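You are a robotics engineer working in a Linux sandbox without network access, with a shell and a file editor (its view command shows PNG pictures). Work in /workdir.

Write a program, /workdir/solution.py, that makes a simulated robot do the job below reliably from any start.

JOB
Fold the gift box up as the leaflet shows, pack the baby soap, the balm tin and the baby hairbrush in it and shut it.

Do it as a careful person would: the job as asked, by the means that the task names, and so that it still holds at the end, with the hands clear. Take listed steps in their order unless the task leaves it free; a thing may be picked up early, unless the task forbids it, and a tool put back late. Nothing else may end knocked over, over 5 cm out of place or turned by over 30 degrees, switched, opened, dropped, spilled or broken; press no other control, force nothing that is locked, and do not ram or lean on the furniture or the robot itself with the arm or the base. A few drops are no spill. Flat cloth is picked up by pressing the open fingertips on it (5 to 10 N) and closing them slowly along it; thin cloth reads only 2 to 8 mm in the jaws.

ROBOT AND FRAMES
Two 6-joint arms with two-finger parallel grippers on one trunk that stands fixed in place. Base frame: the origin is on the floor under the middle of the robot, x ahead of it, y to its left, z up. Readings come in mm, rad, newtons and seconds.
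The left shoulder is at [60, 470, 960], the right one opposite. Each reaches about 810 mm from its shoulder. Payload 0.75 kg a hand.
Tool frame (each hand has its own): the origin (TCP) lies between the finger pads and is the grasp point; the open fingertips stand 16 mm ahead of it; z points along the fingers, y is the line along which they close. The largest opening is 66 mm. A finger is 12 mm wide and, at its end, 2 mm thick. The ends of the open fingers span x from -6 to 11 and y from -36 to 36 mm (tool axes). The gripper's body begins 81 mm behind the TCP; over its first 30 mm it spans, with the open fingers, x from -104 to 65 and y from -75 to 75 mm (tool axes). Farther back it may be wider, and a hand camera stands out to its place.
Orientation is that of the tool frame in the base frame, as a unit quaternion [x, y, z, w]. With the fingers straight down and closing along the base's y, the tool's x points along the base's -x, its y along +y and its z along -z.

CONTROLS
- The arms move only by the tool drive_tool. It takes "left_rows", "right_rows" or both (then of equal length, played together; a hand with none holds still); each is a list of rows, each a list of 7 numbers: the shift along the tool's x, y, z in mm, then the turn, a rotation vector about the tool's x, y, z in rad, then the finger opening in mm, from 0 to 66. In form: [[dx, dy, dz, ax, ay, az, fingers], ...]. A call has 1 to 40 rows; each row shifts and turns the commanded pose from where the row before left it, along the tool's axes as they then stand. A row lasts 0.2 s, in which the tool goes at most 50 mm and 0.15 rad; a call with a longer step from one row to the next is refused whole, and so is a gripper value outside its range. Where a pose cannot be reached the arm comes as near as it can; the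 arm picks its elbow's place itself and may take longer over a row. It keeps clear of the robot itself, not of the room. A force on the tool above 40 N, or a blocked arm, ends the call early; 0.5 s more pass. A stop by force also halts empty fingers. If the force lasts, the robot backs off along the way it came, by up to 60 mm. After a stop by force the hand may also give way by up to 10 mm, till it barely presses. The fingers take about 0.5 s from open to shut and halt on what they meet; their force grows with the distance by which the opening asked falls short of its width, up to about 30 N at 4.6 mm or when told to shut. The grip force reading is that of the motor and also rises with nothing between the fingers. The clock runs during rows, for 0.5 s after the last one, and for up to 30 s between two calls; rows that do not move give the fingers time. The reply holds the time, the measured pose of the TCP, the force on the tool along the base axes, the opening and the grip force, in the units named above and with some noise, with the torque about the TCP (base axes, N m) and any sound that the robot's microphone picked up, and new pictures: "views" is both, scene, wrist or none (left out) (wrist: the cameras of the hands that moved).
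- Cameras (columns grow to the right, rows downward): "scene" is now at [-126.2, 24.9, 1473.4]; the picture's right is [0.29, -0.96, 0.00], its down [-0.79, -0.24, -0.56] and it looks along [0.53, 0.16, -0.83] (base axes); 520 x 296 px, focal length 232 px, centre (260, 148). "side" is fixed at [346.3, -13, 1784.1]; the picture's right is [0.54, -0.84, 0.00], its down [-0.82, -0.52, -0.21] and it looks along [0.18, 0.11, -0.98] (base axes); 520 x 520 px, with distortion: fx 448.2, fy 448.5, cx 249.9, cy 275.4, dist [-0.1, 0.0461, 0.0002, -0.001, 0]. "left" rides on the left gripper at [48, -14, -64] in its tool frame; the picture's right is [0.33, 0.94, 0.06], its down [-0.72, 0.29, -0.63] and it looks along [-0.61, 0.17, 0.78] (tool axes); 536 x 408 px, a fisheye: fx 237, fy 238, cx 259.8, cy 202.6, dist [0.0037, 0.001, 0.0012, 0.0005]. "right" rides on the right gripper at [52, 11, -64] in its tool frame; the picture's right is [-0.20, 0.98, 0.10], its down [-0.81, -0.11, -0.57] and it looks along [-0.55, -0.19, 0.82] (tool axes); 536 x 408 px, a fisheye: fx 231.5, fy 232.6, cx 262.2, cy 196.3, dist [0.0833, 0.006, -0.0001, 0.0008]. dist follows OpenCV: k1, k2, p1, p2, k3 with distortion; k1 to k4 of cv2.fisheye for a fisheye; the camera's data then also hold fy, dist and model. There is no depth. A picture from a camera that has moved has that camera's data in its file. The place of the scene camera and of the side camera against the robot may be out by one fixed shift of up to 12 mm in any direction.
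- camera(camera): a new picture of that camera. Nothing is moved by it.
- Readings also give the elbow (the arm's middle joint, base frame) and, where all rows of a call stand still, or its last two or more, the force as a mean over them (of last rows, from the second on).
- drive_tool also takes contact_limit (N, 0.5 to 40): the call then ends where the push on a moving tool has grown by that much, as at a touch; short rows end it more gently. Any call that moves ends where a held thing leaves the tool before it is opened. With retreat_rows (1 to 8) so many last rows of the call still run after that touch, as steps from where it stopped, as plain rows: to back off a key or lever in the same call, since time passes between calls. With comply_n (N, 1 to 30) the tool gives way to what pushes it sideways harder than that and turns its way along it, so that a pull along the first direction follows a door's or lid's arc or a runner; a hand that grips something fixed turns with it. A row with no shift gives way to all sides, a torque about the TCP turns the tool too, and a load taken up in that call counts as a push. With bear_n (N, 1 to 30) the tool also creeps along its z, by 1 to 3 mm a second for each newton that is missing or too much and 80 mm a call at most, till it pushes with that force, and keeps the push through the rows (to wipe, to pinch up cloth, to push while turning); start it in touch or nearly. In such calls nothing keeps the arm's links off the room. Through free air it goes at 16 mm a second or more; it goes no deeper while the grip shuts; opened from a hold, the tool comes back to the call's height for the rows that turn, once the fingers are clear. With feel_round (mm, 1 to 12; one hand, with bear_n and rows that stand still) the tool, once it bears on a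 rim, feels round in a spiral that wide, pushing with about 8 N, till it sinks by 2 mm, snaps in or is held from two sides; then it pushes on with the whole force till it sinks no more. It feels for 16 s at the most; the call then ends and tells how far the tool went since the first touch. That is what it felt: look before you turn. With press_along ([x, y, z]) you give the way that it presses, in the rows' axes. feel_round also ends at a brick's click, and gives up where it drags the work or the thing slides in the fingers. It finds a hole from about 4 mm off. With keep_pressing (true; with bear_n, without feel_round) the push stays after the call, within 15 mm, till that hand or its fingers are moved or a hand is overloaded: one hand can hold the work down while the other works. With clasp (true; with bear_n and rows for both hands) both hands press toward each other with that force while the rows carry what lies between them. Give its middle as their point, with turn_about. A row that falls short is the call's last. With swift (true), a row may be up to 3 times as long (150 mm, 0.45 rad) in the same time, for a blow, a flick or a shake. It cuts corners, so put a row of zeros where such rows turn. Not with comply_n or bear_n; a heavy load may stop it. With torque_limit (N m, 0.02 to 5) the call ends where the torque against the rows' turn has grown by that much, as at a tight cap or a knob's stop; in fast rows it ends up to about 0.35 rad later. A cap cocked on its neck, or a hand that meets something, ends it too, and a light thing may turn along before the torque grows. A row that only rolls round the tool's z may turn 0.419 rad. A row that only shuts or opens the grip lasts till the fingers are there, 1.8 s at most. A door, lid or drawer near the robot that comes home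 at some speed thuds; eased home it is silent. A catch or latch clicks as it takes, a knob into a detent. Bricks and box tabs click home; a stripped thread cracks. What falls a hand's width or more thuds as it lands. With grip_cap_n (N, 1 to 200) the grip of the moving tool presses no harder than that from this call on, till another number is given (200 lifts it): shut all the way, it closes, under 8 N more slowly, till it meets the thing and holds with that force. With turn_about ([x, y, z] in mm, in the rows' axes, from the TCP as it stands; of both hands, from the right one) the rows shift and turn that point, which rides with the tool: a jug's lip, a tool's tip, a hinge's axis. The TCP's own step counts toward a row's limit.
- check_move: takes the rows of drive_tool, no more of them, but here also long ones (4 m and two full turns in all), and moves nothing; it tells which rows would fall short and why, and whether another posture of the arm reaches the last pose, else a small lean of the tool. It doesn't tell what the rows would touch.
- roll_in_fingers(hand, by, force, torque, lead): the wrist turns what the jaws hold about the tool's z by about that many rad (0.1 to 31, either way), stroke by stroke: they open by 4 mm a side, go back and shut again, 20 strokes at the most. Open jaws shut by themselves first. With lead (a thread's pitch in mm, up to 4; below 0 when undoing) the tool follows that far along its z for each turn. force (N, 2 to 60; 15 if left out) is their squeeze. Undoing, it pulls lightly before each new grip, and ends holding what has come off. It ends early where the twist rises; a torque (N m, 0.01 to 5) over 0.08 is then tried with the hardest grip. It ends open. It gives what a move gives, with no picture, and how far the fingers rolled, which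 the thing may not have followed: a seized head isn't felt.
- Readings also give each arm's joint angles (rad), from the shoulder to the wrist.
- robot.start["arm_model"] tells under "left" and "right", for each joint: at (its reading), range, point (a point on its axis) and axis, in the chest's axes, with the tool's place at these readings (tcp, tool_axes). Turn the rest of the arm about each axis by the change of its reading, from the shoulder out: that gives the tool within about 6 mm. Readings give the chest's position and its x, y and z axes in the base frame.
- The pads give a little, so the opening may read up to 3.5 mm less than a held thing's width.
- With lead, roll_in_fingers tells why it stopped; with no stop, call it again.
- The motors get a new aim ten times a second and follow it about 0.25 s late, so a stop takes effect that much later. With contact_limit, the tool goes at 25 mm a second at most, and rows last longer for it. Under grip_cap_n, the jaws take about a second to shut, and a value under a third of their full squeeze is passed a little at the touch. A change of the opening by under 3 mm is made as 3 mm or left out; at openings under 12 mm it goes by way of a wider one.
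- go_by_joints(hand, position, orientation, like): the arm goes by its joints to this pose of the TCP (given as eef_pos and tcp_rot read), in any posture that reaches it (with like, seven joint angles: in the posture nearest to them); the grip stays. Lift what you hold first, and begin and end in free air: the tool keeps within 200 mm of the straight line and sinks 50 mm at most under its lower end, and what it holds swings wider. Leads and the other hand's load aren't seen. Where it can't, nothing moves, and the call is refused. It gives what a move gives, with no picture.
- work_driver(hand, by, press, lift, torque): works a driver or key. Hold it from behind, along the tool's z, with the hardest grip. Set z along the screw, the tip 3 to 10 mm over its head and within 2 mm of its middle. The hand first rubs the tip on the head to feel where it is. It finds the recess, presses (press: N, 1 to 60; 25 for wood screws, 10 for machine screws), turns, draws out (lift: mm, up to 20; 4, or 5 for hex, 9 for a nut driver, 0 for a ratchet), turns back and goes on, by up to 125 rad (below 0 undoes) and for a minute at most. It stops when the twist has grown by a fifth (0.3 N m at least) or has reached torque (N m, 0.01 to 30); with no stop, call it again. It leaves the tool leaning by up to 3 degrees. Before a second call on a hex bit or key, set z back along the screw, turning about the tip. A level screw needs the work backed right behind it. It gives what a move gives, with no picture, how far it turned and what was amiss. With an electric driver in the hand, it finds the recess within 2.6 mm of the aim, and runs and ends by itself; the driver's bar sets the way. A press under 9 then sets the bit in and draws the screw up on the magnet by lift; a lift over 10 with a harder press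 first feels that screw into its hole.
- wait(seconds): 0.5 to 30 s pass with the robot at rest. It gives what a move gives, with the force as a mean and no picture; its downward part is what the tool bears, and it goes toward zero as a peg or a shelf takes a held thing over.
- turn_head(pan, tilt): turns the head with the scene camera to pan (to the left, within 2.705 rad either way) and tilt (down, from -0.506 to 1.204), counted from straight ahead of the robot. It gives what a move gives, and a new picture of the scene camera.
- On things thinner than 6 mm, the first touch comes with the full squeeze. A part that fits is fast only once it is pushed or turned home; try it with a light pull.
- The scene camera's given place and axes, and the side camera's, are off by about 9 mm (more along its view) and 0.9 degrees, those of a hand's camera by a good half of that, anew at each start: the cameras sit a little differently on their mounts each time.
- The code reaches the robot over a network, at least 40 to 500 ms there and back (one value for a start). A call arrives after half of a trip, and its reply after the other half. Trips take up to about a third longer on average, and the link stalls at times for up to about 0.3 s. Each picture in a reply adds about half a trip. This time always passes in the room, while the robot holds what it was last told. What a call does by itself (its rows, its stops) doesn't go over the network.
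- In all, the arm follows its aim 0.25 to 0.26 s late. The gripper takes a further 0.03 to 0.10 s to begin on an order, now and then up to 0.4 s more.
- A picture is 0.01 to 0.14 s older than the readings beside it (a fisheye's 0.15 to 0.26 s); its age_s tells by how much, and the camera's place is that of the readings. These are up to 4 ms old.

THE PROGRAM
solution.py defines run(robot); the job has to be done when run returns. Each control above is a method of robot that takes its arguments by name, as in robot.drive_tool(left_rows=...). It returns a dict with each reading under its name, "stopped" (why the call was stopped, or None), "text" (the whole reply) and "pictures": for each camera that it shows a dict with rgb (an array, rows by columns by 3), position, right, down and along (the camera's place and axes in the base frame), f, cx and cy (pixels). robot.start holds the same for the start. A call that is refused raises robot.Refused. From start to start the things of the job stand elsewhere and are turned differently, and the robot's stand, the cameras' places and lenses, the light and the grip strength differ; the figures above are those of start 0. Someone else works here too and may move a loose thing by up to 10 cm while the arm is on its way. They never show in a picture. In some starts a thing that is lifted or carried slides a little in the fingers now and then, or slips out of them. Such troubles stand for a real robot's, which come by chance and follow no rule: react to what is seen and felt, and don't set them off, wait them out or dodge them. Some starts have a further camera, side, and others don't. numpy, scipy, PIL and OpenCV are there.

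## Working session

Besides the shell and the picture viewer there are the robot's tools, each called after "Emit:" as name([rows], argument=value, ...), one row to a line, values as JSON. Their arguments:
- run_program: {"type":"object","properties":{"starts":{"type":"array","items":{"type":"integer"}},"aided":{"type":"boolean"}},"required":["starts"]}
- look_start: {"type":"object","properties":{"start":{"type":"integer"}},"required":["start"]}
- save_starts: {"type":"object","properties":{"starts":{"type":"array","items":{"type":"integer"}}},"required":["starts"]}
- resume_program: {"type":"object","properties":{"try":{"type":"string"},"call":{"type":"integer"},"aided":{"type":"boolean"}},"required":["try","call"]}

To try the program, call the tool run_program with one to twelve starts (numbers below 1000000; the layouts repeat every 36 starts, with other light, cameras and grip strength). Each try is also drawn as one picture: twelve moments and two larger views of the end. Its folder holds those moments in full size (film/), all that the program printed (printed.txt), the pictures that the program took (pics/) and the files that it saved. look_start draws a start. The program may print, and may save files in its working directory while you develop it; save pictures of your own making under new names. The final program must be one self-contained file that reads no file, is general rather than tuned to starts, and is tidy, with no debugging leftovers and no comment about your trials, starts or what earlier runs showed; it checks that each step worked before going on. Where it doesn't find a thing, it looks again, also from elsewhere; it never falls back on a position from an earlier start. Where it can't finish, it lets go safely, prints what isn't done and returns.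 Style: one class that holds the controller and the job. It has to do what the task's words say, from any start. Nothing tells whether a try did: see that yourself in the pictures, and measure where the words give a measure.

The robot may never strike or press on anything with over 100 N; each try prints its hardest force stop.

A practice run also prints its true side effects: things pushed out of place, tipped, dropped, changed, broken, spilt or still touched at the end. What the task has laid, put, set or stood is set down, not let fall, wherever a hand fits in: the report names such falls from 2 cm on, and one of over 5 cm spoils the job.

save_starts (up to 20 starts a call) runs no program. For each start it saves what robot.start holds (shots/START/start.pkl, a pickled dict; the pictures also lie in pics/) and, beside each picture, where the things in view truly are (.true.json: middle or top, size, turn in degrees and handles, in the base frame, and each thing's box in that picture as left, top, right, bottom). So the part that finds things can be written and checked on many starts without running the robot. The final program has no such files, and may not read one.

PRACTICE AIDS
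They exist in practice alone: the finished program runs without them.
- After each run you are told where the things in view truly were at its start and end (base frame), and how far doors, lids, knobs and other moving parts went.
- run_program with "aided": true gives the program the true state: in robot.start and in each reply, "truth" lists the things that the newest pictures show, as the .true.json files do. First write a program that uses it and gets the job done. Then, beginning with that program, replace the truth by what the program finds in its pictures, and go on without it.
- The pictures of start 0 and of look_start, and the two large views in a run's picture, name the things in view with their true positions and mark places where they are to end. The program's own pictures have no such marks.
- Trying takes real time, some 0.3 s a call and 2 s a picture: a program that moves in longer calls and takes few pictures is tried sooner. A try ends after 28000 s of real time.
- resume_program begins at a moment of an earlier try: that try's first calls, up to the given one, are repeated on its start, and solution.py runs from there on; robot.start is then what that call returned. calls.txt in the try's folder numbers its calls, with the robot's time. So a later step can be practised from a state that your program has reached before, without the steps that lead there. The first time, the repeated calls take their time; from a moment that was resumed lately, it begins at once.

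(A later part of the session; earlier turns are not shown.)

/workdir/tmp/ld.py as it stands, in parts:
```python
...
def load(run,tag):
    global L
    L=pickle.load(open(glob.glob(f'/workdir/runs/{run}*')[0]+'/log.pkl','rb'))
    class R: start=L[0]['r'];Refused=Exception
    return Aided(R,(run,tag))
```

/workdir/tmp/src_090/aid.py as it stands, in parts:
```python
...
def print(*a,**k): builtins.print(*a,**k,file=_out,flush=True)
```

```bash
cd /workdir && cat src/e_fold.py src/g_pack.py
```

```text
    # ---- Folding

    def hold_down(self, arm, hold, force):
        above, down = hold
        self.reach(arm, above)
        self.move({arm: [Way(down.tip + 7 * Z, down.rot)]})
        self.settle(arm, within=2.5)
        down = down._replace(push=-force * Z)
        self.move({arm: [down]}, pace=4)
        return down

    def here(self, arm):
        tip, rot = self.fingertips(arm)
        return Way(self.in_box(tip), spin(Z, -self.pose[3]) @ rot, self.grip[arm])

    def withdraw(self, *arms, by=70.0):
        """Ease off where the hands are, then lift them."""
        self.move({arm: [shifted(self.here(arm), lift * Z) for lift in (0, 10, by)] for arm in arms})

    def plan_bite(self, name):
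        middle, out, width, places = FLAT_FOLDS[name]
        options = []
        for place, sway, roll in product(places, (-30, -15, 0, 15, 30), (-90, 90)):
            jaws = Jaws(middle + place * np.cross(Z, out), out, pointing(bearing(-out), 0, sway, roll))
            ways = [astride(jaws, *at) for at in ((width - 62, -2, 66), (-35, BITE_TILT, 50), (-44, 25, 20))]
            options.append(((sway / 15) ** 2 + (place / 70) ** 2, [shifted(ways[0], 70 * Z), *ways], jaws))
        return self.choose(options, self.standing(but=[name]))

    def heel(self, arm, jaws):
        """How far out from the crease the inner finger stands."""
        here = self.here(arm)
        across = here.rot[:, 1] * np.sign(here.rot[:, 1] @ jaws.out)
        return (here.tip - self.opening(arm) / 2 * across - jaws.crease) @ jaws.out

    def opening(self, arm):
        return self.reading[arm + "_grip_width"]

    def bite(self, name, goal):
        """With one finger pressing beside the crease, squeeze a panel's edge with the other and roll it over."""
        arm, (_, _, jaws) = self.plan_bite(name)
        width, angle = FLAT_FOLDS[name][2], self.angles[name] + (name == "inner wall") * self.angles["wall top"]
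        edge, height = width * np.cos(np.radians(angle)) + angle / 30, width * np.sin(np.radians(angle))
        level, press = astride(jaws, max(edge - 62, -width - 2), -2.6 if angle < 6 else 1, 66), BITE_PRESS
        self.park(OTHER[arm])
        self.reach(arm, shifted(level, 70 * Z))
        self.move({arm: [shifted(level, (6 + height) * Z)]})
        self.settle(arm)
        if height > 3:
            self.move({arm: [shifted(level, 5 * Z)]}, pace=15)
        self.move({arm: [level, level._replace(push=-press * Z)]}, pace=3)
        if angle < 6:
            for tilt, cap in ((-2.6, 9), (0.5, 9), (6, 12), (15, 14), (24, 14), (BITE_TILT, 13)):
                press += 0.6 * (BITE_PRESS - self.reading[arm + "_force"][2])
                way = astride(jaws, self.heel(arm, jaws), tilt, self.opening(arm) - 3 * (tilt < 0))
                self.move({arm: [way._replace(grip=width - 1, push=-press * Z - 3 * jaws.out)] * (4 if tilt < 0 else 1)},
                          pace=0.7 if tilt > 1 else 1.5, grip_cap_n=cap)
                if self.opening(arm) < width + 0.5:
                    break
        else:
            if angle <= 30:
                steps = [(1, 9), (10, 11), (22, 12), (BITE_TILT, 12)]
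            else:
                steps = [(1, 9), (15, 16)] + [(BITE_TILT, 20)] * 2 + [(min(BITE_TILT, 185 - goal), 20)] * (angle > 50)
            for n, (tilt, cap) in enumerate(steps):
                heel, opening = self.heel(arm, jaws), self.opening(arm)
                if angle <= 30 and opening < edge + 0.5:
                    break
                least = max(opening - 13, 19, -heel * np.sin(np.radians(goal)) / np.sin(np.radians(goal - BITE_TILT)) - 3,
                            (edge + 1) * (angle <= 30))
                way = astride(jaws, heel, tilt, max(least, opening - np.interp(angle, (20, 45), (0 if n else 3, 13))))
                self.move({arm: [way._replace(grip=least, push=-press * Z)] * (1 if n else 4)},
                          pace=np.interp(angle, (5, 25), (1.2, 3)), grip_cap_n=cap)
        self.note("t%d w%.0f h%.1f g%.0f" % (tilt, self.opening(arm), self.heel(arm, jaws), self.reading[arm + "_gripper_force"]), arm)
        heel, opening = self.heel(arm, jaws), self.opening(arm)
        ways = [astride(jaws, heel, tilt, wider)._replace(push=-10 * Z) for wider in np.r_[opening:66:5, 66]]
        self.move({arm: [ways[0]._replace(grip=self.grip[arm]), *ways]})
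        self.withdraw(arm)

    def plan_ear(self, name, angle=156):
        side = PANELS[name].parent
        (up, inward), out = self.side_axes(side), unit(PANELS[name].hinge)
        crease, options = PANELS[side].hinge + PANELS[name].hinge + 29 * up, []
        sweep = np.radians(np.linspace(self.angles[name] - 18, angle, 10))
        for rot, cost in zip(ANY_TURNS, ANY_COSTS):
            ends = np.vstack([finger_section(rot, up, 18), finger_section(rot, up, -5)])
            ways = []
            for a in sweep:
                radial, ahead = np.cos(a) * out + np.sin(a) * inward, np.cos(a) * inward - np.sin(a) * out
                tip = crease + (38 - ends.mean(0) @ radial) * radial - ((ends @ ahead).max() + CARD / 2) * ahead
                ways.append(Way(tip, rot, 0.0, 1.4 * ahead * bool(ways)))
            ways = [Way(ways[0].tip + 50 * Z, rot), *ways]
            options.append((cost, ways[:2] + ways[4::3], ways))
        return self.pairs(options, [name], lambda arm: self.holds(arm, [(0, -out[1] * y) for y in (30, 55)], side), side)[0]

    def fold_ear(self, name):
        _, arm, (_, _, ways), hold = self.plan_ear(name)
        self.park(arm)
        self.hold_down(OTHER[arm], hold, 10)
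        self.reach(arm, ways[0])
        self.settle(arm, within=2.5)
        self.move({arm: ways[1:2]}, pace=15)
        self.move({arm: ways[2:-1]}, pace=7)
        self.track(arm, ways[-1:] * 2, pace=7)
        self.note("ear", arm)
        self.move({arm: [way._replace(push=ZERO) for way in ways[-2:-7:-1]]}, pace=12)
        self.withdraw(arm, by=55)
        self.withdraw(OTHER[arm])

    def true_side(self, side):
        """Set a side wall upright by pressing one of its ears down to the floor."""
        frames, options = panel_frames(np.zeros(4), self.angles), []
        for name, panel in PANELS.items():
            if panel.parent == side:
                spot = frames[name][1] + frames[name][0] @ (133.6 * unit(PANELS[side].hinge) + 120 * unit(panel.hinge))
                for rot, cost in zip(ANY_TURNS, ANY_COSTS):
                    if abs(rot[1, 0]) > 0.85 and abs(rot[2, 0]) < 0.1:
                        down = Way(np.r_[spot[:2], 45.5 + overhang(rot)], rot)
                        options.append((cost, [shifted(down, 45 * Z), down], None))
        arm, (_, (above, down), _) = self.choose(options, self.standing(but=[side]))
        self.park(OTHER[arm])
        self.reach(arm, above)
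        self.move({arm: [shifted(down, 13 * Z)]})
        self.settle(arm)
        self.move({arm: [down._replace(push=-2 * Z)]}, pace=3)
        self.note("trued", arm, [arm, "side"])
        self.withdraw(arm)

    def plan_front(self, path):
        """A hand that takes its leading fingertip along a path round the front crease, and one that holds the box."""
        options = []
        for x, sway, roll in product((-35, 0, 35), (-32, -16, 0, 16, 32), (-90, 90)):
            ways = []
            for y, z, lean, grip, *push in path:
                rot = turn(X, lean) @ pointing(90, 0, sway, roll)
                tip = PANELS["front wall"].hinge + [x, y, z + overhang(rot)] - grip / 2 * turn(X, lean) @ Y
                ways.append(Way(tip, rot, grip, np.r_[0, push]))
            ways = [shifted(ways[0], 60 * Z), *ways]
            options.append(((sway / 22) ** 2 + (x / 50) ** 2, ways[-1::-2], ways))
        spots = list(product((-45, -25, 0, 25, 45), (10, 35, 55)))
        return self.pairs(options, FRONT, lambda arm: [h for h in self.holds(arm, spots) if h[1][0].rot[2, 2] < -0.78])[0]

    def begin_front(self, path, force):
        cost, arm, (_, _, ways), hold = self.plan_front(path)
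        print(cost, arm, ways[0].tip, ways[0].rot[:, 2], hold[1].tip, hold[1].rot[:, 2])
        self.park(arm)
        self.hold_down(OTHER[arm], hold, force)
        self.reach(arm, ways[0])
        self.move({arm: ways[1:2]}, grip_cap_n=200)
        self.settle(arm, within=2)
        return arm, ways[2:]

    def front_edge(self):
        rot, shift = panel_frames(np.zeros(4), self.angles)["inner wall"]
        return (shift + rot @ [0, -195, 0] - PANELS["front wall"].hinge)[1:]

    def raise_front(self):
        """Take the inner wall's edge on a fingertip round the front crease."""
        y, z = self.front_edge()
        below = min(z - 1.5, 12)
        path = [(y - 14, z - below, 28, 0, 0, 0), (y - 1, z - below, 28, 0, 4, 0)]
        for a in np.radians(np.arange(bearing([-y, z]) + 14, 108, 12)):
            path.append((-92 * np.cos(a) - 2, 92 * np.sin(a) - below, 28, 0, np.interp(a, (0.4, 1), (5, 2)), 0))
        arm, ways = self.begin_front(path, 16)
        for way in ways:
            self.track(arm, [way])
            self.note("raise", arm, [arm, "side"])
        self.move({arm: [shifted(way, 15 * Z)._replace(push=ZERO) for way in ways[-2:-5:-1]]})
        self.withdraw(arm, by=40)
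        self.withdraw(OTHER[arm])

    def roll_front(self):
        """One finger takes the inner wall over the ears and down, while the other backs the front wall."""
        y, z = self.front_edge()
        arc = np.radians(np.linspace(self.angles["front wall"] + 8, 86, 4))
        path = [(y - 16, 66 * np.sin(arc[0]), 30, 44, 0, 0)] + [(-66 * np.cos(a), 66 * np.sin(a), 30, 44, 2, 0) for a in arc]
        arm, ways = self.begin_front(path + TUCK_PATH, 17)
        for way in ways:
            self.track(arm, [way])
        for grip in (19, 13, 7, 0):
            way = shifted(ways[-1], (max(grip + 4, 9) - ways[-1].grip) / 2 * Y)
            self.move({arm: [way._replace(grip=grip, push=ZERO)] * 3})
            self.ang("pinch %.1f" % self.opening(arm), arm)
        self.mark("pinched")
        base = self.here(arm)
        self.move({arm: [base._replace(push=-9 * Y)] * 2})
        for grip in (13, 17, 21, 25):
            way = shifted(base, -(grip - 8.4) / 2 * Y)._replace(grip=grip, push=-9 * Y)
            self.move({arm: [way] * 3})
            self.ang("open %.1f" % self.opening(arm), arm)
        for force in range(8, -7, -1):
            self.move({arm: [way._replace(push=-force * Y)] * 8})
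            self.ang("push %d" % force, arm)
        self.move({arm: [self.here(arm)._replace(grip=66.0)] * 4}, grip_cap_n=200)
        self.withdraw(arm)
        self.withdraw(OTHER[arm])

    def press_front(self, x):
        """Press the rolled wall's crest, so that its tabs go into their slots."""
        options = []
        for rot, cost in zip(ANY_TURNS, ANY_COSTS):
            if abs(rot[1, 0]) > 0.85 and abs(rot[2, 0]) < 0.1:
                down = Way(np.array([x, -86, WALL + 3 + overhang(rot)]), rot)
                options.append((cost, [shifted(down, 45 * Z), down], None))
        arm, (_, (above, down), _) = self.choose(options, self.standing(but=FRONT))
        self.park(OTHER[arm])
        self.hold_down(arm, (above, down), 5)
        for force in (5, 12, 19, 26, 33):
            self.move({arm: [down._replace(push=-force * Z)]})
            self.ang("press", arm)
        self.withdraw(arm)

    # ---- The lid

    def plan_raise(self):
        options, hinge = [], PANELS["back wall"].hinge
        for x, (goal, lean), sway, roll in product((-78, 78), ((86, 30), (76, 20), (64, 8)), (-8, 4, 16), (0, 180)):
            ways = [Way(hinge + turn(X, back) @ [x, 116, 24],
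                        turn(X, lean * back / goal) @ pointing(90, 0, sway * np.sign(-x), roll))
                    for back in np.linspace(self.angles["back wall"], goal, 9)]
            grasp = ways[0]._replace(grip=36.0)
            options.append(((86 - goal) / 4 + (sway / 12 - 0.3) ** 2, [shifted(grasp, 60 * Z), grasp, *ways[2::3]], ways))
        return self.pairs(options, ["back wall"], lambda arm: self.holds(arm, list(product((-40, 0, 40), (-45, -25)))))[0]

    def raise_lid(self):
        """Pinch a wing lightly, so that it can pivot, and lift the lid, which folds the back wall up."""
        cost, arm, (_, (above, grasp, *_), ways), hold = self.plan_raise()
        print(cost, arm, ways[-1].tip, ways[-1].rot[:, 2], hold[1].tip, hold[1].rot[:, 2])
        self.park(arm)
        self.hold_down(OTHER[arm], hold, 16)
        self.reach(arm, above)
        self.settle(arm, within=2.5)
        self.move({arm: [grasp]}, pace=15)
        self.move({arm: ways[:1] * 6}, grip_cap_n=9)
        self.move({arm: [way._replace(push=np.cross(X, unit(way.tip - 91.5 * Y)) * 1.5) for way in ways[1:]]}, pace=8)
        self.note("lifted", arm, [arm, OTHER[arm], "side"])
        self.move({arm: ways[-2:-6:-1]}, pace=12)
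        inward = -np.sign(grasp.tip[0]) * X
        self.move({arm: [shifted(ways[-5], by * inward)._replace(grip=30.0) for by in (8, 19, 19, 0)]}, grip_cap_n=200)
        self.move({arm: [shifted(self.here(arm), [0, -30, 50])]})
        self.withdraw(arm)
        self.withdraw(OTHER[arm])

    def behind_lid(self, rot, x, back, lid):
        """The way that has shut fingers against the lid's far edge or its outer face."""
        axes, shift = panel_frames(np.zeros(4), {"back wall": back, "lid": lid})["lid"]
        edge, inward = shift + axes @ [x, 315.9, 0], axes[:, 2]
        tip = edge - np.interp(back + lid, (110, 142, 160), (25, 117, 114)) * axes[:, 1]
        if back + lid < 90:
            below = min(25, edge[2] - overhang(rot) - 2)
            tip = edge - below * Z - finger_section(rot, Z, below)[:, 1].min() * Y
        depth = ((tip - edge + finger_section(rot, Z, -9)) @ inward).max() + CARD / 2
        return Way(tip - max(depth, 0) * inward, rot, 0.0, 1.2 * inward)

    def tucks(self, arm):
        """Options for taking the flap's edge on a finger in over the front wall's crest."""
        rot, shift = panel_frames(np.zeros(4), {**self.angles, "back wall": 90, "lid": 70})["flap"]
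        edge, options = shift + rot @ (356 * Y), []
        for sway, (roll, lean) in product((-30, -15, 0, 15, 30), ((180, 22), (90, 27), (-90, 27))):
            rot = turn(X, lean) @ pointing(90, 0, sway, roll)
            face = finger_section(rot, Z, 14)[:, 1].max()
            start, end = edge - [0, face + 9, 14], np.array([0, -77 - face, WALL + 5 + overhang(rot)])
            ways = [Way(start + [0, -45, 25], rot), Way(end, rot, 0.0, 4 * Y), Way(start, rot), Way(start + 9 * Y, rot, 0.0, 2 * Y)]
            options.append(((sway / 22) ** 2 + (abs(roll) == 90), ways, None))
        return options

    def plan_shut(self):
        back, lid = self.angles["back wall"], self.angles["lid"]
        path = [(a, lid) for a in np.linspace(back, 90, 5)] + [(90, a) for a in (*np.linspace(lid, 36, 4)[1:], 44, 52, 61, 70, 84, 91)]
        options = []
        for sway, roll in product((-30, -15, 0, 15, 30), (90, -90)):
            ways = []
            for at in path:
                tilt = turn(X, -np.interp(sum(at), (60, 120), (38, 28)))
                way = self.behind_lid(tilt @ pointing(-90, 0, sway, roll), 0, *at)
                ways.append(shifted(way, 33 * tilt @ Y)._replace(grip=66.0))
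            start = shifted(ways[0], 45 * Y)._replace(push=ZERO)
            ways = [shifted(start, 90 * Z), start, *ways]
            options.append(((sway / 22) ** 2, ways[-1::-2], ways))
        return self.pairs(options, ["back wall"], self.tucks)[0]

    def shut_lid(self):
        cost, arm, (_, _, ways), (ready, tucked, *approach) = self.plan_shut()
        other = OTHER[arm]
        print(cost, arm, ways[0].tip, ways[0].rot[:, 2], tucked.tip, tucked.rot[:, 2])
        self.park(arm)
        crest = Way(np.array([0, -88, WALL + CARD / 2 + overhang(ready.rot)]), ready.rot)
        self.hold_down(other, (shifted(crest, 60 * Z), crest), 14)
        self.move({other: [crest._replace(push=3 * Y - 14 * Z)]})
        self.reach(arm, ways[0])
        self.move({arm: ways[1:2]})
        self.move({arm: ways[2:-6]}, pace=10)
        self.note("swing", arm, [other, "side", "scene"])
        self.withdraw(other, by=25)
        self.move({other: [ready]})
        for way in ways[-6:-2]:
            self.move({arm: [way]}, pace=10)
            self.note("swing", arm, [other, "side", "scene"])
        self.track(arm, ways[-3:-2] * 2)
        self.note("held", arm, [other, "side", "scene"])
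        self.move({other: approach[:1]})
        self.settle(other, within=2)
        self.move({other: [approach[1], tucked]}, pace=4)
        self.note("tucked", other, [other, "side", "scene"])
        self.move({arm: [ways[-2]._replace(push=-10 * Z)]}, pace=3)
        self.note("entered", arm, [other, "side", "scene"])
        self.move({other: [Way(tucked.tip + [0, -20, 8], tucked.rot), ready]})
        self.move({arm: [ways[-1]._replace(push=-16 * Z)]}, pace=3)
        self.note("pressed", arm, [other, "side", "scene"])
        self.move({arm: [shifted(self.here(arm), [0, 10, 10])]})
        self.withdraw(arm)

    # ---- Sliding the box over the table

    def plan_stroke(self, arm, spots, step):
        """The best way to press on one of these spots and carry it along with a step of the box's pose."""
        shift, options = step[:3] @ spin(Z, self.pose[3]), []
        for cost, (above, down), _ in self.holds(arm, spots):
            tips = [spin(Z, t * step[3]) @ down.tip + t * shift for t in np.linspace(0, 1, 4)]
            pushes = DRAG_FORCE * (0.5 * unit(np.gradient(tips, axis=0)) - Z)
            ways = [above, *[Way(tip, down.rot, 0.0, push) for tip, push in zip(tips, pushes)]]
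            options.append((cost + abs(down.tip[1] - spots[0][1]) / 40 + abs(down.tip[0]) / 40, ways, None))
        rated = self.rate(arm, options, self.standing())
        return rated[0][1][1] if rated else None

    def plan_slide(self, gap):
        """Strokes that take the box some of the way: of both hands, which can turn it too, else of one."""
        flat = set(PANELS) - set(self.standing())
        ends = {"right": (("inner wall", -170), ("front wall", -116), ("floor", -30), ("floor", 40)),
                "left": (("flap", 333), ("lid", 280), ("lid", 220))}
        spots = {arm: [(x, y) for name, y in ends[arm] if name in flat for x in (0, -40)] for arm in ARMS}
        for share in (1, 0.6):
            strokes = {arm: self.plan_stroke(arm, spots[arm], share * gap) for arm in ARMS}
            if all(strokes.values()):
                return strokes
        for share, arm in product((1, 0.6, 0.3), ARMS):
            stroke = self.plan_stroke(arm, [(0, 116), (0, 0), (0, 228)], share * gap * [1, 1, 0, 0])
            if stroke:
                return {arm: stroke}
        raise Setback("the box is out of reach")

    def slide_box(self, goal):
        for _ in range(8):
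            gap = (goal - self.pose) * [1, 1, 0, 1]
            if np.hypot(*gap[:2]) < 13 and abs(gap[3]) < 0.06:
                return
            strokes = self.plan_slide(gap)
            for arm in ARMS:
                self.park(arm)
            for arm, ways in strokes.items():
                self.hold_down(arm, ways[:2], DRAG_FORCE)
            self.move({arm: ways[1:2] for arm, ways in strokes.items()})
            self.move({arm: ways[2:] for arm, ways in strokes.items()}, pace=6)
            self.note("slid", arm)
            self.withdraw(*strokes)
            self.look()
        raise Setback("the box does not slide as it should")

    # ---- Carrying the loose things

    def plan_carry(self, name, places):
        """The best arm, grasp and release that take a thing to one of these places (cost, x, y, heading)."""
        thing = self.things.pop(name)
        centre, heading = self.in_box(thing.centre), thing.heading - np.degrees(self.pose[3])
        grasps = []
        for about, lean, sway in product(range(0, 360, 30 if name == "tin" else 180), range(-40, 41, 10), (-10, 0, 10)):
            rot = pointing(heading + about, lean, sway)
            opening = min(66.0, thing.size[1] + 20)
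            height = 2 + overhang(rot) + opening / 2 * abs(rot[2, 1])
            tip = np.r_[centre[:2], 13] + rot[:, 2] * (height - 13) / rot[2, 2]
            grasp = Way(tip, rot, opening)
            grasps.append(((lean / 25) ** 2 + (sway / 8) ** 2, [shifted(grasp, 80 * Z), grasp], None))
        best = (np.inf,)
        for arm in ARMS:
            options = []
            for (cost, (_, (_, grasp), _), _), (own, x, y, turned) in product(self.rate(arm, grasps, self.standing())[:40], places):
                rot = turn(Z, turned - heading)
                release = Way(rot @ (grasp.tip - centre) + [x, y, centre[2]], rot @ grasp.rot, thing.size[1] + 9)
                options.append((cost + own, [shifted(release, 80 * Z), release], (grasp, release)))
            for cost, option, _ in self.rate(arm, options, self.standing())[:1]:
                best = min(best, (cost, arm, *option[2]), key=lambda b: b[0])
        self.things[name] = thing
        return best

    def carry(self, name, places):
        _, arm, grasp, release = self.plan_carry(name, places)
        print(name, _, arm, grasp.rot[:, 2], release.tip)
        self.park(OTHER[arm])
        self.reach(arm, shifted(grasp, 80 * Z))
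        self.move({arm: [shifted(grasp, 28 * Z)]})
        self.settle(arm, within=2)
        self.move({arm: [grasp]}, pace=10)
        self.move({arm: [grasp._replace(grip=0.0)] * 6}, grip_cap_n=9)
        print(self.reading[arm + "_grip_width"])
        held, placed = grasp._replace(grip=0.0), release._replace(grip=0.0)
        self.things.pop(name)
        self.move({arm: [shifted(held, 15 * Z), shifted(held, 80 * Z)]}, pace=15)
        self.reach(arm, shifted(placed, 80 * Z))
        self.settle(arm, within=2.5)
        self.move({arm: [shifted(placed, 12 * Z), placed._replace(push=-1.5 * Z)]}, pace=12)
        print(self.reading[arm + "_grip_width"], self.miss(arm))
        self.move({arm: [release] * 3}, grip_cap_n=200)
        self.withdraw(arm, by=80)
```

```bash
cd /workdir && cat tmp/fg.py tmp/ba2.py vis.py cal.py tmp/v1.py tmp/ld.py show.py; ls tmp; du -sh runs shots; df -h /workdir | tail -1
```

```text
import sys,pickle,os
for f in('dev','kin','vis'): exec(open(f+'.py').read())
np.set_printoptions(precision=2)
def dark_edges(rgb):
    v=cv2.GaussianBlur(rgb.astype(np.float32).max(2),(0,0),0.7)
    m=cv2.morphologyEx((v<62).astype(np.uint8),cv2.MORPH_OPEN,np.ones((3,3)))
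    P=[];N=[]
    for k in cv2.findContours(m,cv2.RETR_LIST,cv2.CHAIN_APPROX_NONE)[0]:
        k=k[:,0].astype(float)
        if len(k)<100: continue
        t=np.roll(k,-3,0)-np.roll(k,3,0);t/=np.linalg.norm(t,axis=1)[:,None]+1e-9
        P.append(k[::2]);N.append(np.c_[-t[:,1],t[:,0]][::2])
    P=np.vstack(P);N=np.vstack(N);t=np.arange(-4,5.01,.5)
    S=P[:,None]+t[:,None]*N[:,None];a=map_coordinates(v,[S[...,1],S[...,0]],order=1)
    d=np.maximum(a[:,2:]-a[:,:-2],0);w=np.maximum(d-0.6*d.max(1,keepdims=True),0)+1e-9
    off=(w*t[1:-1]).sum(1)/w.sum(1);ok=(a[:,-4:].min(1)>a[:,:3].mean(1)+40)&(abs(off)<3)
    return (P+(off[:,None]-.3)*N)[ok],N[ok]
def lines(s,g):
    x0,x1,yi,yo,a0,a1,b0,b1,c0,c1=s;A=[];B=[]
    for sg in(1,-1):
        T=np.array([[x0,yi,16],[x1,yi,16],[x1,yo,16],[x0,yo,16]]);D=np.array([[a0,b0,-1],[a1,b1,-1],[a1,c1,-1],[a0,c0,-1]])*35
        for i in range(4):
            for a,b in((T[i],T[i]+D[i]),(T[i],T[(i+1)%4])):
                A.append((a+[0,g/2,0])*[1,sg,1]);B.append((b+[0,g/2,0])*[1,sg,1])
    return np.array(A),np.array(B)
def fmatch(c,p,R,A,B,gate):
    U=[];Nn=[];E=[]
    for f in(0,8):
        Vs=np.vstack([A[f:f+8],B[f:f+8]])-p
        for e in range(f,f+8):
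            n=unit(np.cross(A[e]-p,B[e]-p));d=Vs@n
            if d.min()<-1e-3 and d.max()>1e-3: continue
            if d.max()>1e-3: n=-n
            k=int(np.linalg.norm(B[e]-A[e]))+1;P=A[e]+((np.arange(k)+.5)/k)[:,None]*(B[e]-A[e])
            u=to_pixels(c,(P-p)@R);v=to_pixels(c,(P+.1*n-p)@R)-u
            U.append(u);Nn.append(v/np.linalg.norm(v,axis=1)[:,None]);E+=[e]*k
    U=np.vstack(U);Nn=np.vstack(Nn);E=np.array(E);k=gate*2
    d,i=cKDTree(np.c_[c['px'],k*c['nr']]).query(np.c_[U,k*Nn]);ok=d<gate
    return i[ok],E[ok]
C=[]
for st in sorted(map(int,os.listdir('shots'))):
    d=pickle.load(open(f'shots/{st}/start.pkl','rb'))
    for h in H:
        c=dict(d['pictures'][h]);c['px'],c['nr']=dark_edges(c['rgb']);c['rays']=to_rays(c,c['px']);R=Rot.from_quat(d[h+'_tcp_rot']).as_matrix()
        c['p0']=R.T@(c['position']-d[h+'_eef_pos']);c['R']=R.T@np.c_[c['right'],c['down'],c['along']];c['x']=np.zeros(6);c['id']=(st,h);C.append(c)
s=np.array([-2.5,9.5,0,2,-.5,.2,.07,.07,.42,.42])
cam=lambda c,x:(c['p0']+x[:3],expm(np.radians(x[3:]))@c['R'])
sig=np.array([5,5,5,.4,.4,.4])*2
for it,gate in enumerate((60,50,35,20,10,6,5,5,4,4,4)):
    A,B=lines(s,66)
    Hh=np.diag(1/np.array([3,3,.01,.3]+[.2]*6)**2);gg=0;rr=[]
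    for c in C:
        m=c['m']=fmatch(c,*cam(c,c['x']),A,B,gate)
        f=lambda x,A=A,B=B:np.r_[edge_residual(c,*cam(c,x),A,B,m),x/sig]
        r=least_squares(f,c['x'],loss='cauchy',f_scale=gate/5);c['x']=r.x;r=r.fun;c['r']=r
        w=1/(1+(r/(gate/5))**2);w[-6:]=1
        Jc=np.array([(f(c['x']+e*.01)-r)/.01 for e in np.eye(6)]).T;Jx=np.array([(f(c['x'],*lines(s+e*.001,66))-r)/.001 for e in np.eye(10)]).T
        Ci=np.linalg.inv(Jc.T@(w[:,None]*Jc));Wx=Jx.T@(w[:,None]*Jc)
        Hh=Hh+Jx.T@(w[:,None]*Jx)-Wx@Ci@Wx.T;gg=gg+Jx.T@(w*r)-Wx@Ci@Jc.T@(w*r)
    if it>=2: s=s-np.linalg.solve(Hh,gg)
print(s.round(3).tolist(),np.median([np.median(abs(c['r'])) for c in C]))
Xs=np.array([c['x'] for c in C]);print(Xs.mean(0),Xs.std(0),sorted(len(c['m'][0]) for c in C)[::6])
print(np.std([c['R'].T@c['x'][:3] for c in C],0))
for c in C:
    if c['id'][0] in(26,32,6): print(c['id'],c['x'],len(c['m'][0]))
import sys,pickle
for f in('dev','kin','vis'): exec(open(f+'.py').read())
out=pickle.load(open('tmp/ba.pkl','rb'))
def grav(h,q):
    p,R,P,Ax=fk(h,q,True)
    ms=[(0.8,P[1]+(P[2]-P[1])*0.7,1),(0.73,(P[2]+P[3])/2,2),(0.75,p+R@[-20,0,-115],5)]
    return np.array([sum(Ax[j]@np.cross((c-P[j])/1000,[0,0,-9.8*m]) for m,c,k in ms if j<=k) for j in range(6)])
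G={'off':(6,3),'mp':(3,4),'mr':(3,.4),'base':(3,10),'tilt':(2,1),'sag':(6,.5),'lash':(6,.5),'len':(3,3),'gain':(6,2),'sin':(12,1),'tA':(3,10),'tB':(3,10),'tC':(3,10),'tD':(3,10),'rD':(2,2),'rB':(2,2),'poff':(5,3)}
def fit(h,V,use):
    def un(x):
        d={k:np.zeros(n) for k,(n,s) in G.items()};i=0
        for k in use: d[k]=x[i:i+G[k][0]];i+=G[k][0]
        return d
    sig=np.concatenate([[G[k][1]]*G[k][0] for k in use])
    def err(x):
        d=un(x);E=[]
        for c in V:
            q=c['q']
            dq=d['off']+d['sag']*c['tau']+d['lash']*np.sign(c['qc']-q)+d['gain']*(q-V[0]['q'])+d['sin'][:6]*np.sin(q)+d['sin'][6:]*np.cos(q)
            p,R,P,Ax=fk(h,q+np.radians(dq),True)
            p=p+d['len'][0]*unit(P[2]-P[1])+d['len'][1]*unit(P[3]-P[2])+d['len'][2]*Ax[1]
            fr=lambda y,z:np.c_[np.cross(y,z),y,z]
            g=SIGN[h];p=p+fr(Ax[1],Z)@d['tA']+fr(Ax[2],g*Ax[3])@d['tB']+fr(Ax[4],g*Ax[3])@d['tC']+fr(Ax[4],g*Ax[5])@d['tD']+np.radians(d['poff'])@np.cross(Ax[:5],p-P[:5])
            R=expm(np.radians(d['rD'][0]*np.cross(Ax[4],Ax[5])+d['rD'][1]*np.cross(Ax[4],Ax[3])+d['rB'][0]*np.cross(Ax[2],Ax[3])+d['rB'][1]*np.cross(Ax[0],Ax[1])))@R
            T=expm(np.radians([*d['tilt'],0]));p=P[0]+T@(p-P[0])+d['base'];R=T@R
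            E.append(np.r_[p+R@(c['mp']+d['mp'])-c['fp'],np.degrees(rv(R@expm(np.radians(d['mr']))@c['mR']@c['fR'].T))])
        return np.array(E)
    W=np.array([c['W'] for c in V])
    r=least_squares(lambda x:np.r_[np.einsum('nij,nj->ni',W,err(x)).ravel(),x/sig],np.zeros(len(sig)))
    return r.cost,un(r.x),err(r.x)
for run,(pose,VV) in out.items():
  for h in H:
    V=[c for c in VV[h] if len(c['m'][0])>60]
    for c in V:
        c['tau']=grav(h,c['q']);C=np.linalg.inv(c['J'].T@c['J'])*1+np.diag([.3]*3+[.05]*3)**2;c['W']=np.linalg.cholesky(np.linalg.inv(C)).T
    b=['off','mp','mr']+sys.argv[1:]
    c,d,e=fit(h,V,b);print(run,h,len(V),round(c),e.std(0),{k:d[k] for k in b})
    print('     ',{k:round(fit(h,V,b+[k])[0]) for k in G if k not in b})
from scipy.spatial import cKDTree
from scipy.ndimage import map_coordinates
from scipy.optimize import least_squares
CARD=1.0
def sym(h): return h+[(-x,y) for x,y in h[::-1]]
def mirror(p): return [(-x,y) for x,y in p[::-1]]
SIDE=[(86.5,-88.2),(135.5,-88.2),(135.5,88.2),(86.5,88.2)]
FEAR=[(90.5,-147.3),(123.5,-147.3),(133.6,-127.4),(133.6,-88.2),(90.5,-88.2)]
BEAR=[(90.5,88.2),(133.6,88.2),(133.6,126.1),(123.5,146.1),(90.5,146.1)]
WING=[(82,147.5),(96.6,153.7),(108.8,167.3),(122.8,192.9),(122.8,292.6),(82,309)]
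# name: parent, hinge point, hinge axis, outline
PANELS={
 'base':(None,None,None,sym([(86.5,-91.6),(86.5,91.5)])),
 'sideR':('base',(86.5,0),(0,-1),SIDE),'sideL':('base',(-86.5,0),(0,1),mirror(SIDE)),
 'fearR':('sideR',(0,-88.2),(-1,0),FEAR),'fearL':('sideL',(0,-88.2),(-1,0),mirror(FEAR)),
 'bearR':('sideR',(0,88.2),(1,0),BEAR),'bearL':('sideL',(0,88.2),(1,0),mirror(BEAR)),
 'front':('base',(0,-91.6),(-1,0),sym([(87.5,-140.7),(87.5,-91.6)])),
 'top':('front',(0,-140.7),(-1,0),sym([(84,-147.5),(84,-140.7)])),
 'inner':('top',(0,-147.5),(-1,0),sym([(29.8,-193.6),(31.8,-196.5),(63.3,-196.5),(65.3,-193.6),(80.8,-193.6),(83.6,-147.5)])),
 'back':('base',(0,91.5),(1,0),sym([(87.5,91.5),(87.5,140.5)])),
 'lid':('back',(0,140.5),(1,0),sym([(82,140.5),(82,315.9)])),
 'wingR':('lid',(82,0),(0,-1),WING),'wingL':('lid',(-82,0),(0,1),mirror(WING)),
 'flap':('lid',(0,313.8),(1,0),sym([(77.8,313.8),(65.1,356)])),
}
def to_pixels(c,d):
    x,y,z=d[...,0],d[...,1],d[...,2]
    if c.get('model')=='fisheye':
        r=np.hypot(x,y)+1e-9;t=np.arctan2(r,z);k=c['dist'];t2=t*t
        s=t*(1+t2*(k[0]+t2*(k[1]+t2*(k[2]+t2*k[3]))))/r
        u,v=x*s,y*s
    else:
        z=np.maximum(z,1e-3);u,v=x/z,y/z
        if 'dist' in c:
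            k1,k2,p1,p2,k3=c['dist'];r2=u*u+v*v;s=1+k1*r2+k2*r2**2+k3*r2**3
            u,v=u*s+2*p1*u*v+p2*(r2+2*u*u),v*s+p1*(r2+2*v*v)+2*p2*u*v
    return np.stack([c['cx']+c['f']*u,c['cy']+c.get('fy',c['f'])*v],-1)
def to_rays(c,px):
    m=(np.asarray(px,float)-[c['cx'],c['cy']])/[c['f'],c.get('fy',c['f'])]
    if c.get('model')=='fisheye':
        r=np.linalg.norm(m,axis=-1)+1e-9;t=r.copy();k=c['dist']
        for _ in range(12):
            t2=t*t;t=0.5*t+0.5*r/(1+t2*(k[0]+t2*(k[1]+t2*(k[2]+t2*k[3]))))
        return np.concatenate([m*(np.sin(t)/r)[...,None],np.cos(t)[...,None]],-1)
    d=np.concatenate([m,np.ones_like(m[...,:1])],-1)
    if 'dist' in c:
        for _ in range(8): d[...,:2]+=(px-to_pixels(c,d))/c['f']
    return d/np.linalg.norm(d,axis=-1,keepdims=True)
def card_edges(c,step=3):
    im=cv2.GaussianBlur(c['rgb'].astype(np.float32),(0,0),0.7)
    r,g=im[...,0],im[...,1]
    m=cv2.morphologyEx(((g-r)/(g+r+20)>0.17).astype(np.uint8),cv2.MORPH_OPEN,np.ones((3,3)))
    P=[];N=[]
    for k in cv2.findContours(m,cv2.RETR_LIST,cv2.CHAIN_APPROX_NONE)[0]:
        k=k[:,0].astype(float)
        if len(k)<30: continue
        t=np.roll(k,-3,0)-np.roll(k,3,0);t/=np.linalg.norm(t,axis=1)[:,None]+1e-9
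        P.append(k[::step]);N.append(np.c_[-t[:,1],t[:,0]][::step])
    if not P: return np.zeros((0,2)),np.zeros((0,2)),m
    P=np.vstack(P);N=np.vstack(N);t=np.arange(-4,5.01,.5)
    S=P[:,None]+t[:,None]*N[:,None]
    a=map_coordinates(r,[S[...,1],S[...,0]],order=1)
    d=np.maximum(a[:,2:]-a[:,:-2],0);w=np.maximum(d-0.6*d.max(1,keepdims=True),0)+1e-9
    off=(w*t[1:-1]).sum(1)/w.sum(1)
    out=a[:,-4:].min(1);ins=a[:,:3].mean(1)
    ok=(out>55)&(out>1.5*ins+15)&(ins>0.01)&(abs(off)<3)
    return (P+(off[:,None]-0.3)*N)[ok],N[ok],m
def panel_frames(pose,ang):
    F={'base':(rz(pose[3]),np.array(pose[:3],float))}
    for n,(par,hp,ax,_) in PANELS.items():
        if par:
            R,p=F[par];a=np.radians(ang.get(n,0.));A=rx(a*ax[0]) if ax[0] else ry(a*ax[1]);h=np.array([*hp,0.])
            F[n]=(R@A,p+R@(h-A@h))
    return F
NAMES=list(PANELS)
def _edges():
    E=[];S=[]
    for i,n in enumerate(NAMES):
        o=np.array(PANELS[n][3],float)
        for j,z in enumerate((-CARD/2,CARD/2)):
            for a,b in zip(o,np.roll(o,-1,0)):
                k=int(np.ceil(np.linalg.norm(b-a)/3))
                S+=[(len(E),t,2*i+j) for t in np.arange(k)/k]
                E.append((i,*a,z,*b,z))
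    return np.array(E),np.array(S)
EDGES,SAMPLES=_edges()
def edge_ends(pose,ang):
    F=panel_frames(pose,ang);i=EDGES[:,0].astype(int)
    R=np.array([F[n][0] for n in NAMES])[i];p=np.array([F[n][1] for n in NAMES])[i]
    return np.einsum('nij,nj->ni',R,EDGES[:,1:4])+p,np.einsum('nij,nj->ni',R,EDGES[:,4:7])+p
def silhouette(c,cp,cR,A,B):
    e=SAMPLES[:,0].astype(int);D=(B-A)[e];P=A[e]+SAMPLES[:,1:2]*D
    d=(P-cp)@cR;u=to_pixels(c,d).clip(-3000,3000)
    h,w=c['rgb'].shape[:2];m=np.zeros((h*2,w*2),np.uint8)
    cut=np.flatnonzero(np.diff(SAMPLES[:,2]))+1
    loops=np.split(np.round((u*2+.5)*16).astype(np.int32),cut)
    for a,b in zip(loops[::2],loops[1::2]):
        for l in (a,b,(a+b)//2): cv2.fillPoly(m,[l],1,shift=4)
    D=D/np.linalg.norm(D,axis=1)[:,None]
    u=to_pixels(c,d+1.5*D@cR);t=to_pixels(c,d+2*D@cR)-u;n=np.c_[-t[:,1],t[:,0]]/(np.linalg.norm(t,axis=1)[:,None]+1e-9)
    ok=(d[:,2]>0.1*np.linalg.norm(d,axis=1))&(u[:,0]>3)&(u[:,0]<w-4)&(u[:,1]>3)&(u[:,1]<h-4)
    u,n,e=u[ok],n[ok],e[ok]
    at=lambda s:m[tuple(np.round((u+s*n)*2+.5).astype(int).T[::-1])]>0
    a,b=at(1.0)|at(3),at(-1.0)|at(-3)
    n=np.where(a[:,None],-n,n);ok=a!=b
    return u[ok],n[ok],e[ok],m
def match(c,cp,cR,A,B,gate):
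    u,n,e,_=silhouette(c,cp,cR,A,B)
    if len(u)==0 or len(c['px'])==0: return np.zeros(0,int),np.zeros(0,int)
    k=gate*1.5
    d,i=cKDTree(np.c_[u,k*n]).query(np.c_[c['px'],k*c['nr']])
    ok=np.flatnonzero(d<gate)
    return ok,e[i[ok]]
def edge_residual(c,cp,cR,A,B,m):
    n=np.cross(A[m[1]]-cp,B[m[1]]-cp);n/=np.linalg.norm(n,axis=1)[:,None]
    return c['f']*((n@cR)*c['rays'][m[0]]).sum(1)
def prepare(c):
    c=dict(c);c['px'],c['nr'],c['mask']=card_edges(c);c['rays']=to_rays(c,c['px'])
    c['R']=Rot.from_matrix(np.c_[c['right'],c['down'],c['along']]).as_matrix();c['p']=np.array(c['position'],float)
    return c
def expm(v): return Rot.from_rotvec(v).as_matrix()
CAL= {392: {'pose': [392.1988, 60.3413, 737.3333, 0.0814], 'left': ([1.194, 0.517, -0.347, -4.076, -4.006, -8.056], [-15.16, -1.46, -0.03]), 'right': ([-0.116, 0.116, -0.193, 0.51, 2.107, -0.624], [6.06, -0.44, -0.33])}, 457: {'pose': [457.1119, 95.026, 739.6667, 0.2429], 'left': ([0.337, 0.262, -0.215, -1.657, 0.982, -1.315], [1.41, 0.04, 0.35]), 'right': ([-0.739, 0.263, -0.19, 3.353, 3.686, -0.512], [13.19, -4.06, 0.85])}, 440: {'pose': [439.8616, 76.144, 745.6667, -0.4249], 'left': ([0.271, 0.205, 0.075, -0.806, -1.428, -3.548], [-2.67, 1.11, 1.57]), 'right': ([-0.024, -0.276, -0.191, 0.523, 1.002, 1.645], [2.59, -0.12, -1.93])}}
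exec(open('/workdir/tmp/ld.py').read())
import time
def get(run,tag,cam):
    j=load(run,tag)
    i=[i for i,e in enumerate(L) if e['tag']==tag and cam in e['r'].get('pictures',{})][-1]
    return L[i]['r']['pictures'][cam]
I=[]
for a in [('088','raised','left'),('088','raised','right'),('088','tin','right'),('087','raised','right'),('089','soap','right'),('089','packed','left')]:
    c=get(*a);t=time.time();r,d,card=find_features(c);print(time.time()-t,len(r),len(d))
    im=(255*(c['rgb'][:,:,::-1]/255)**.7).astype(np.uint8).copy()
    for p in r: cv2.circle(im,tuple(np.round(p[:2]).astype(int)),1,(0,0,255),-1)
    for p in d: cv2.circle(im,tuple(np.round(p[:2]).astype(int)),1,(0,255,255),-1)
    I.append(im)
cv2.imwrite('/workdir/tmp/a.png',np.vstack([np.hstack(I[:3]),np.hstack(I[3:])]))
import sys,pickle,glob
exec(open('/workdir/solution.py').read())
print=builtins.print
def load(run,tag):
    global L
    L=pickle.load(open(glob.glob(f'/workdir/runs/{run}*')[0]+'/log.pkl','rb'))
    class R: start=L[0]['r'];Refused=Exception
    return Aided(R,(run,tag))
import sys,pickle,glob
from lib0 import *
# usage: show.py run cam [first last step] ; rectified crop round the box for side cam
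run=sorted(glob.glob(f'runs/{sys.argv[1]}*'))[-1];L=pickle.load(open(run+'/log.pkl','rb'));cams=sys.argv[2].split(',')
I=[];b=None
for i,e in enumerate(L):
    for t in e['r'].get('truth') or []:
        if t['name']=='gift box': b=t['centre']
    for cam in cams:
        c=e['r'].get('pictures',{}).get(cam)
        if c is None or i==0: continue
        im=c['rgb']
        if cam in('side','scene'):
            u=proj(c,np.array(b)+[0,0,30]);w=105 if cam=='side' else 70
            im=cv2.warpAffine(im,np.array([[200/w,0,200-u[0]*200/w],[0,200/w,152-u[1]*200/w]]),(400,304),flags=cv2.INTER_CUBIC)
        else: im=cv2.resize(im[::-1,::-1],(400,304),interpolation=cv2.INTER_AREA)
        im=(255*(im[:,:,::-1]/255.)**.75).astype(np.uint8).copy();cv2.putText(im,f"{i} {e['tag']}",(3,14),0,.5,(0,255,255),1);I.append(im)
if len(sys.argv)>3: I=eval('I['+sys.argv[3]+']')
I+=[I[0]*0]*(-len(I)%4) if len(I)>4 else []
cv2.imwrite('tmp/a.png',np.vstack([np.hstack(I[i:i+4]) for i in range(0,len(I),4)]))
a.png
an.py
b.png
ba.pkl
ba.py
ba2.py
ba3.py
ba4.py
ba5.py
cams.pkl
fa.py
fg.py
fr.py
g.py
id.py
it.py
k.py
l.py
ld.py
log.pkl
m.py
o.py
o.txt
out.txt
sc.pkl
src_034
src_090
sy.py
t.py
tb.py
top.py
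top2.py
tr.py
ty.py
v1.py
val.py
z.py
3.1G	runs
170M	shots
/dev/vda        252G  4.8G   77G   6% /
```

```bash
cd /workdir && export OMP_NUM_THREADS=1 && cat tmp/it.py tmp/tb.py lib0.py | head -80; cat > tmp/s1.py <<'E'
import pickle,cv2,numpy as np,sys
I=[]
for st in eval(sys.argv[1]):
    d=pickle.load(open(f'/workdir/shots/{st}/start.pkl','rb'))
    im=d['pictures']['scene']['rgb'][:,:,::-1].copy();cv2.putText(im,f"{st} {np.round(d['head pan, tilt'],2)}",(3,14),0,.5,(0,255,255),1);I.append(im)
cv2.imwrite('/workdir/tmp/a.png',np.vstack([np.hstack(I[i:i+3]) for i in range(0,len(I),3)]))
print({k:v for k,v in d['pictures']['scene'].items() if k!='rgb'});print(list(d))
E
python3 tmp/s1.py "[0,2,5,6,11,13,18,21,31,34,15,10]"
```

```text
import json,glob,os,numpy as np
D=[]
for st in sorted(map(int,os.listdir('shots'))):
    T={}
    for f in glob.glob(f'shots/{st}/pics/*.true.json'):
        t=json.load(open(f));t=t if isinstance(t,list) else t['things']
        T.update({x['name']:x for x in t})
    b=T['gift box'];s=f"{st} B({b['centre'][0]:.0f},{b['centre'][1]:.0f},{b['yaw']:.0f})"
    for n in('baby soap','balm tin','baby hairbrush'):
        t=T.get(n)
        if not t: s+=' -';continue
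        c=t['centre'];d=min(np.hypot(c[0]-60,c[1]-470),np.hypot(c[0]-60,c[1]+470));D.append(d)
        s+=f" {n[5]}({c[0]:.0f},{c[1]:.0f},{t['yaw']:.0f}{'T%d'%t['tilt'] if t['tilt'] else ''}){'*%d'%d if d>590 else ''}"
    print(s)
print(np.percentile(D,[50,75,90,100]),[n for n in T if 'gift' not in n])
exec(open('/workdir/tmp/ld.py').read())
j=load(sys.argv[1],sys.argv[2])
I=lambda a,f='%.0f':','.join(f%x for x in a)
for i in range(int(sys.argv[3]),min(len(L),int(sys.argv[4]))):
    for a in L[i].get('cmd',{}):
        j.reading=L[i]['r'];Rz=spin(Z,j.pose[3]);h=j.here(a);w=j.opening(a)
        f=[h.tip+s*w/2*h.rot[:,1]-overhang(h.rot)*Z for s in(-1,1)]
        print(i,'%.1f'%j.reading['clock'],a[0],I(f[0],'%.1f'),'|',I(f[1],'%.1f'),'w%.1f'%w,'g%.0f'%j.reading[a+'_gripper_force'],'F',I(np.array(j.reading[a+'_force'])@Rz),'z',I(np.degrees(np.arcsin(h.rot[:2,2]))))
import numpy as np, cv2
from scipy.spatial.transform import Rotation as Rot, Slerp
def proj(c,P):
    P=np.asarray(P,float); d=P-np.asarray(c['position'])
    x=d@np.asarray(c['right']);y=d@np.asarray(c['down']);z=d@np.asarray(c['along'])
    f=c['f'];fy=c.get('fy',f)
    if c.get('model')=='fisheye':
        r=np.hypot(x,y)+1e-9; th=np.arctan2(r,z);k=c['dist']
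        td=th*(1+k[0]*th**2+k[1]*th**4+k[2]*th**6+k[3]*th**8)
        u,v=td*x/r,td*y/r
    else:
        u,v=x/z,y/z
        if 'dist' in c:
            k1,k2,p1,p2,k3=c['dist'];r2=u*u+v*v;s=1+k1*r2+k2*r2**2+k3*r2**3
            u,v=u*s+2*p1*u*v+p2*(r2+2*u*u),v*s+p1*(r2+2*v*v)+2*p2*u*v
    return np.stack([c['cx']+f*u,c['cy']+fy*v],-1)
def rect(c,o,ex,ey,w,h,sc):
    xs=(np.arange(int(w*sc))/sc-w/2);ys=(np.arange(int(h*sc))/sc-h/2)
    P=np.asarray(o)+xs[None,:,None]*np.asarray(ex)+ys[:,None,None]*np.asarray(ey)
    uv=proj(c,P).astype(np.float32)
    return cv2.remap(c['rgb'],uv[...,0],uv[...,1],cv2.INTER_CUBIC)
{'position': array([-121.1,   -9.3, 1475.4]), 'right': array([-0.1059, -0.9944,  0.    ]), 'down': array([-0.8138,  0.0867, -0.5746]), 'along': array([ 0.5714, -0.0608, -0.8184]), 'f': 193.5, 'cx': 260.0, 'cy': 148.0, 'age_s': 0.038}
['stopped', 'text', 'clock', 'left_eef_pos', 'left_tcp_rot', 'left_force', 'left_wrist_torque', 'left_grip_width', 'left_gripper_force', 'left_joint angles', 'left_elbow', 'right_eef_pos', 'right_tcp_rot', 'right_force', 'right_wrist_torque', 'right_grip_width', 'right_gripper_force', 'right_joint angles', 'right_elbow', 'chest position', 'chest axes', 'head pan, tilt', 'pictures', 'arm_model']
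```

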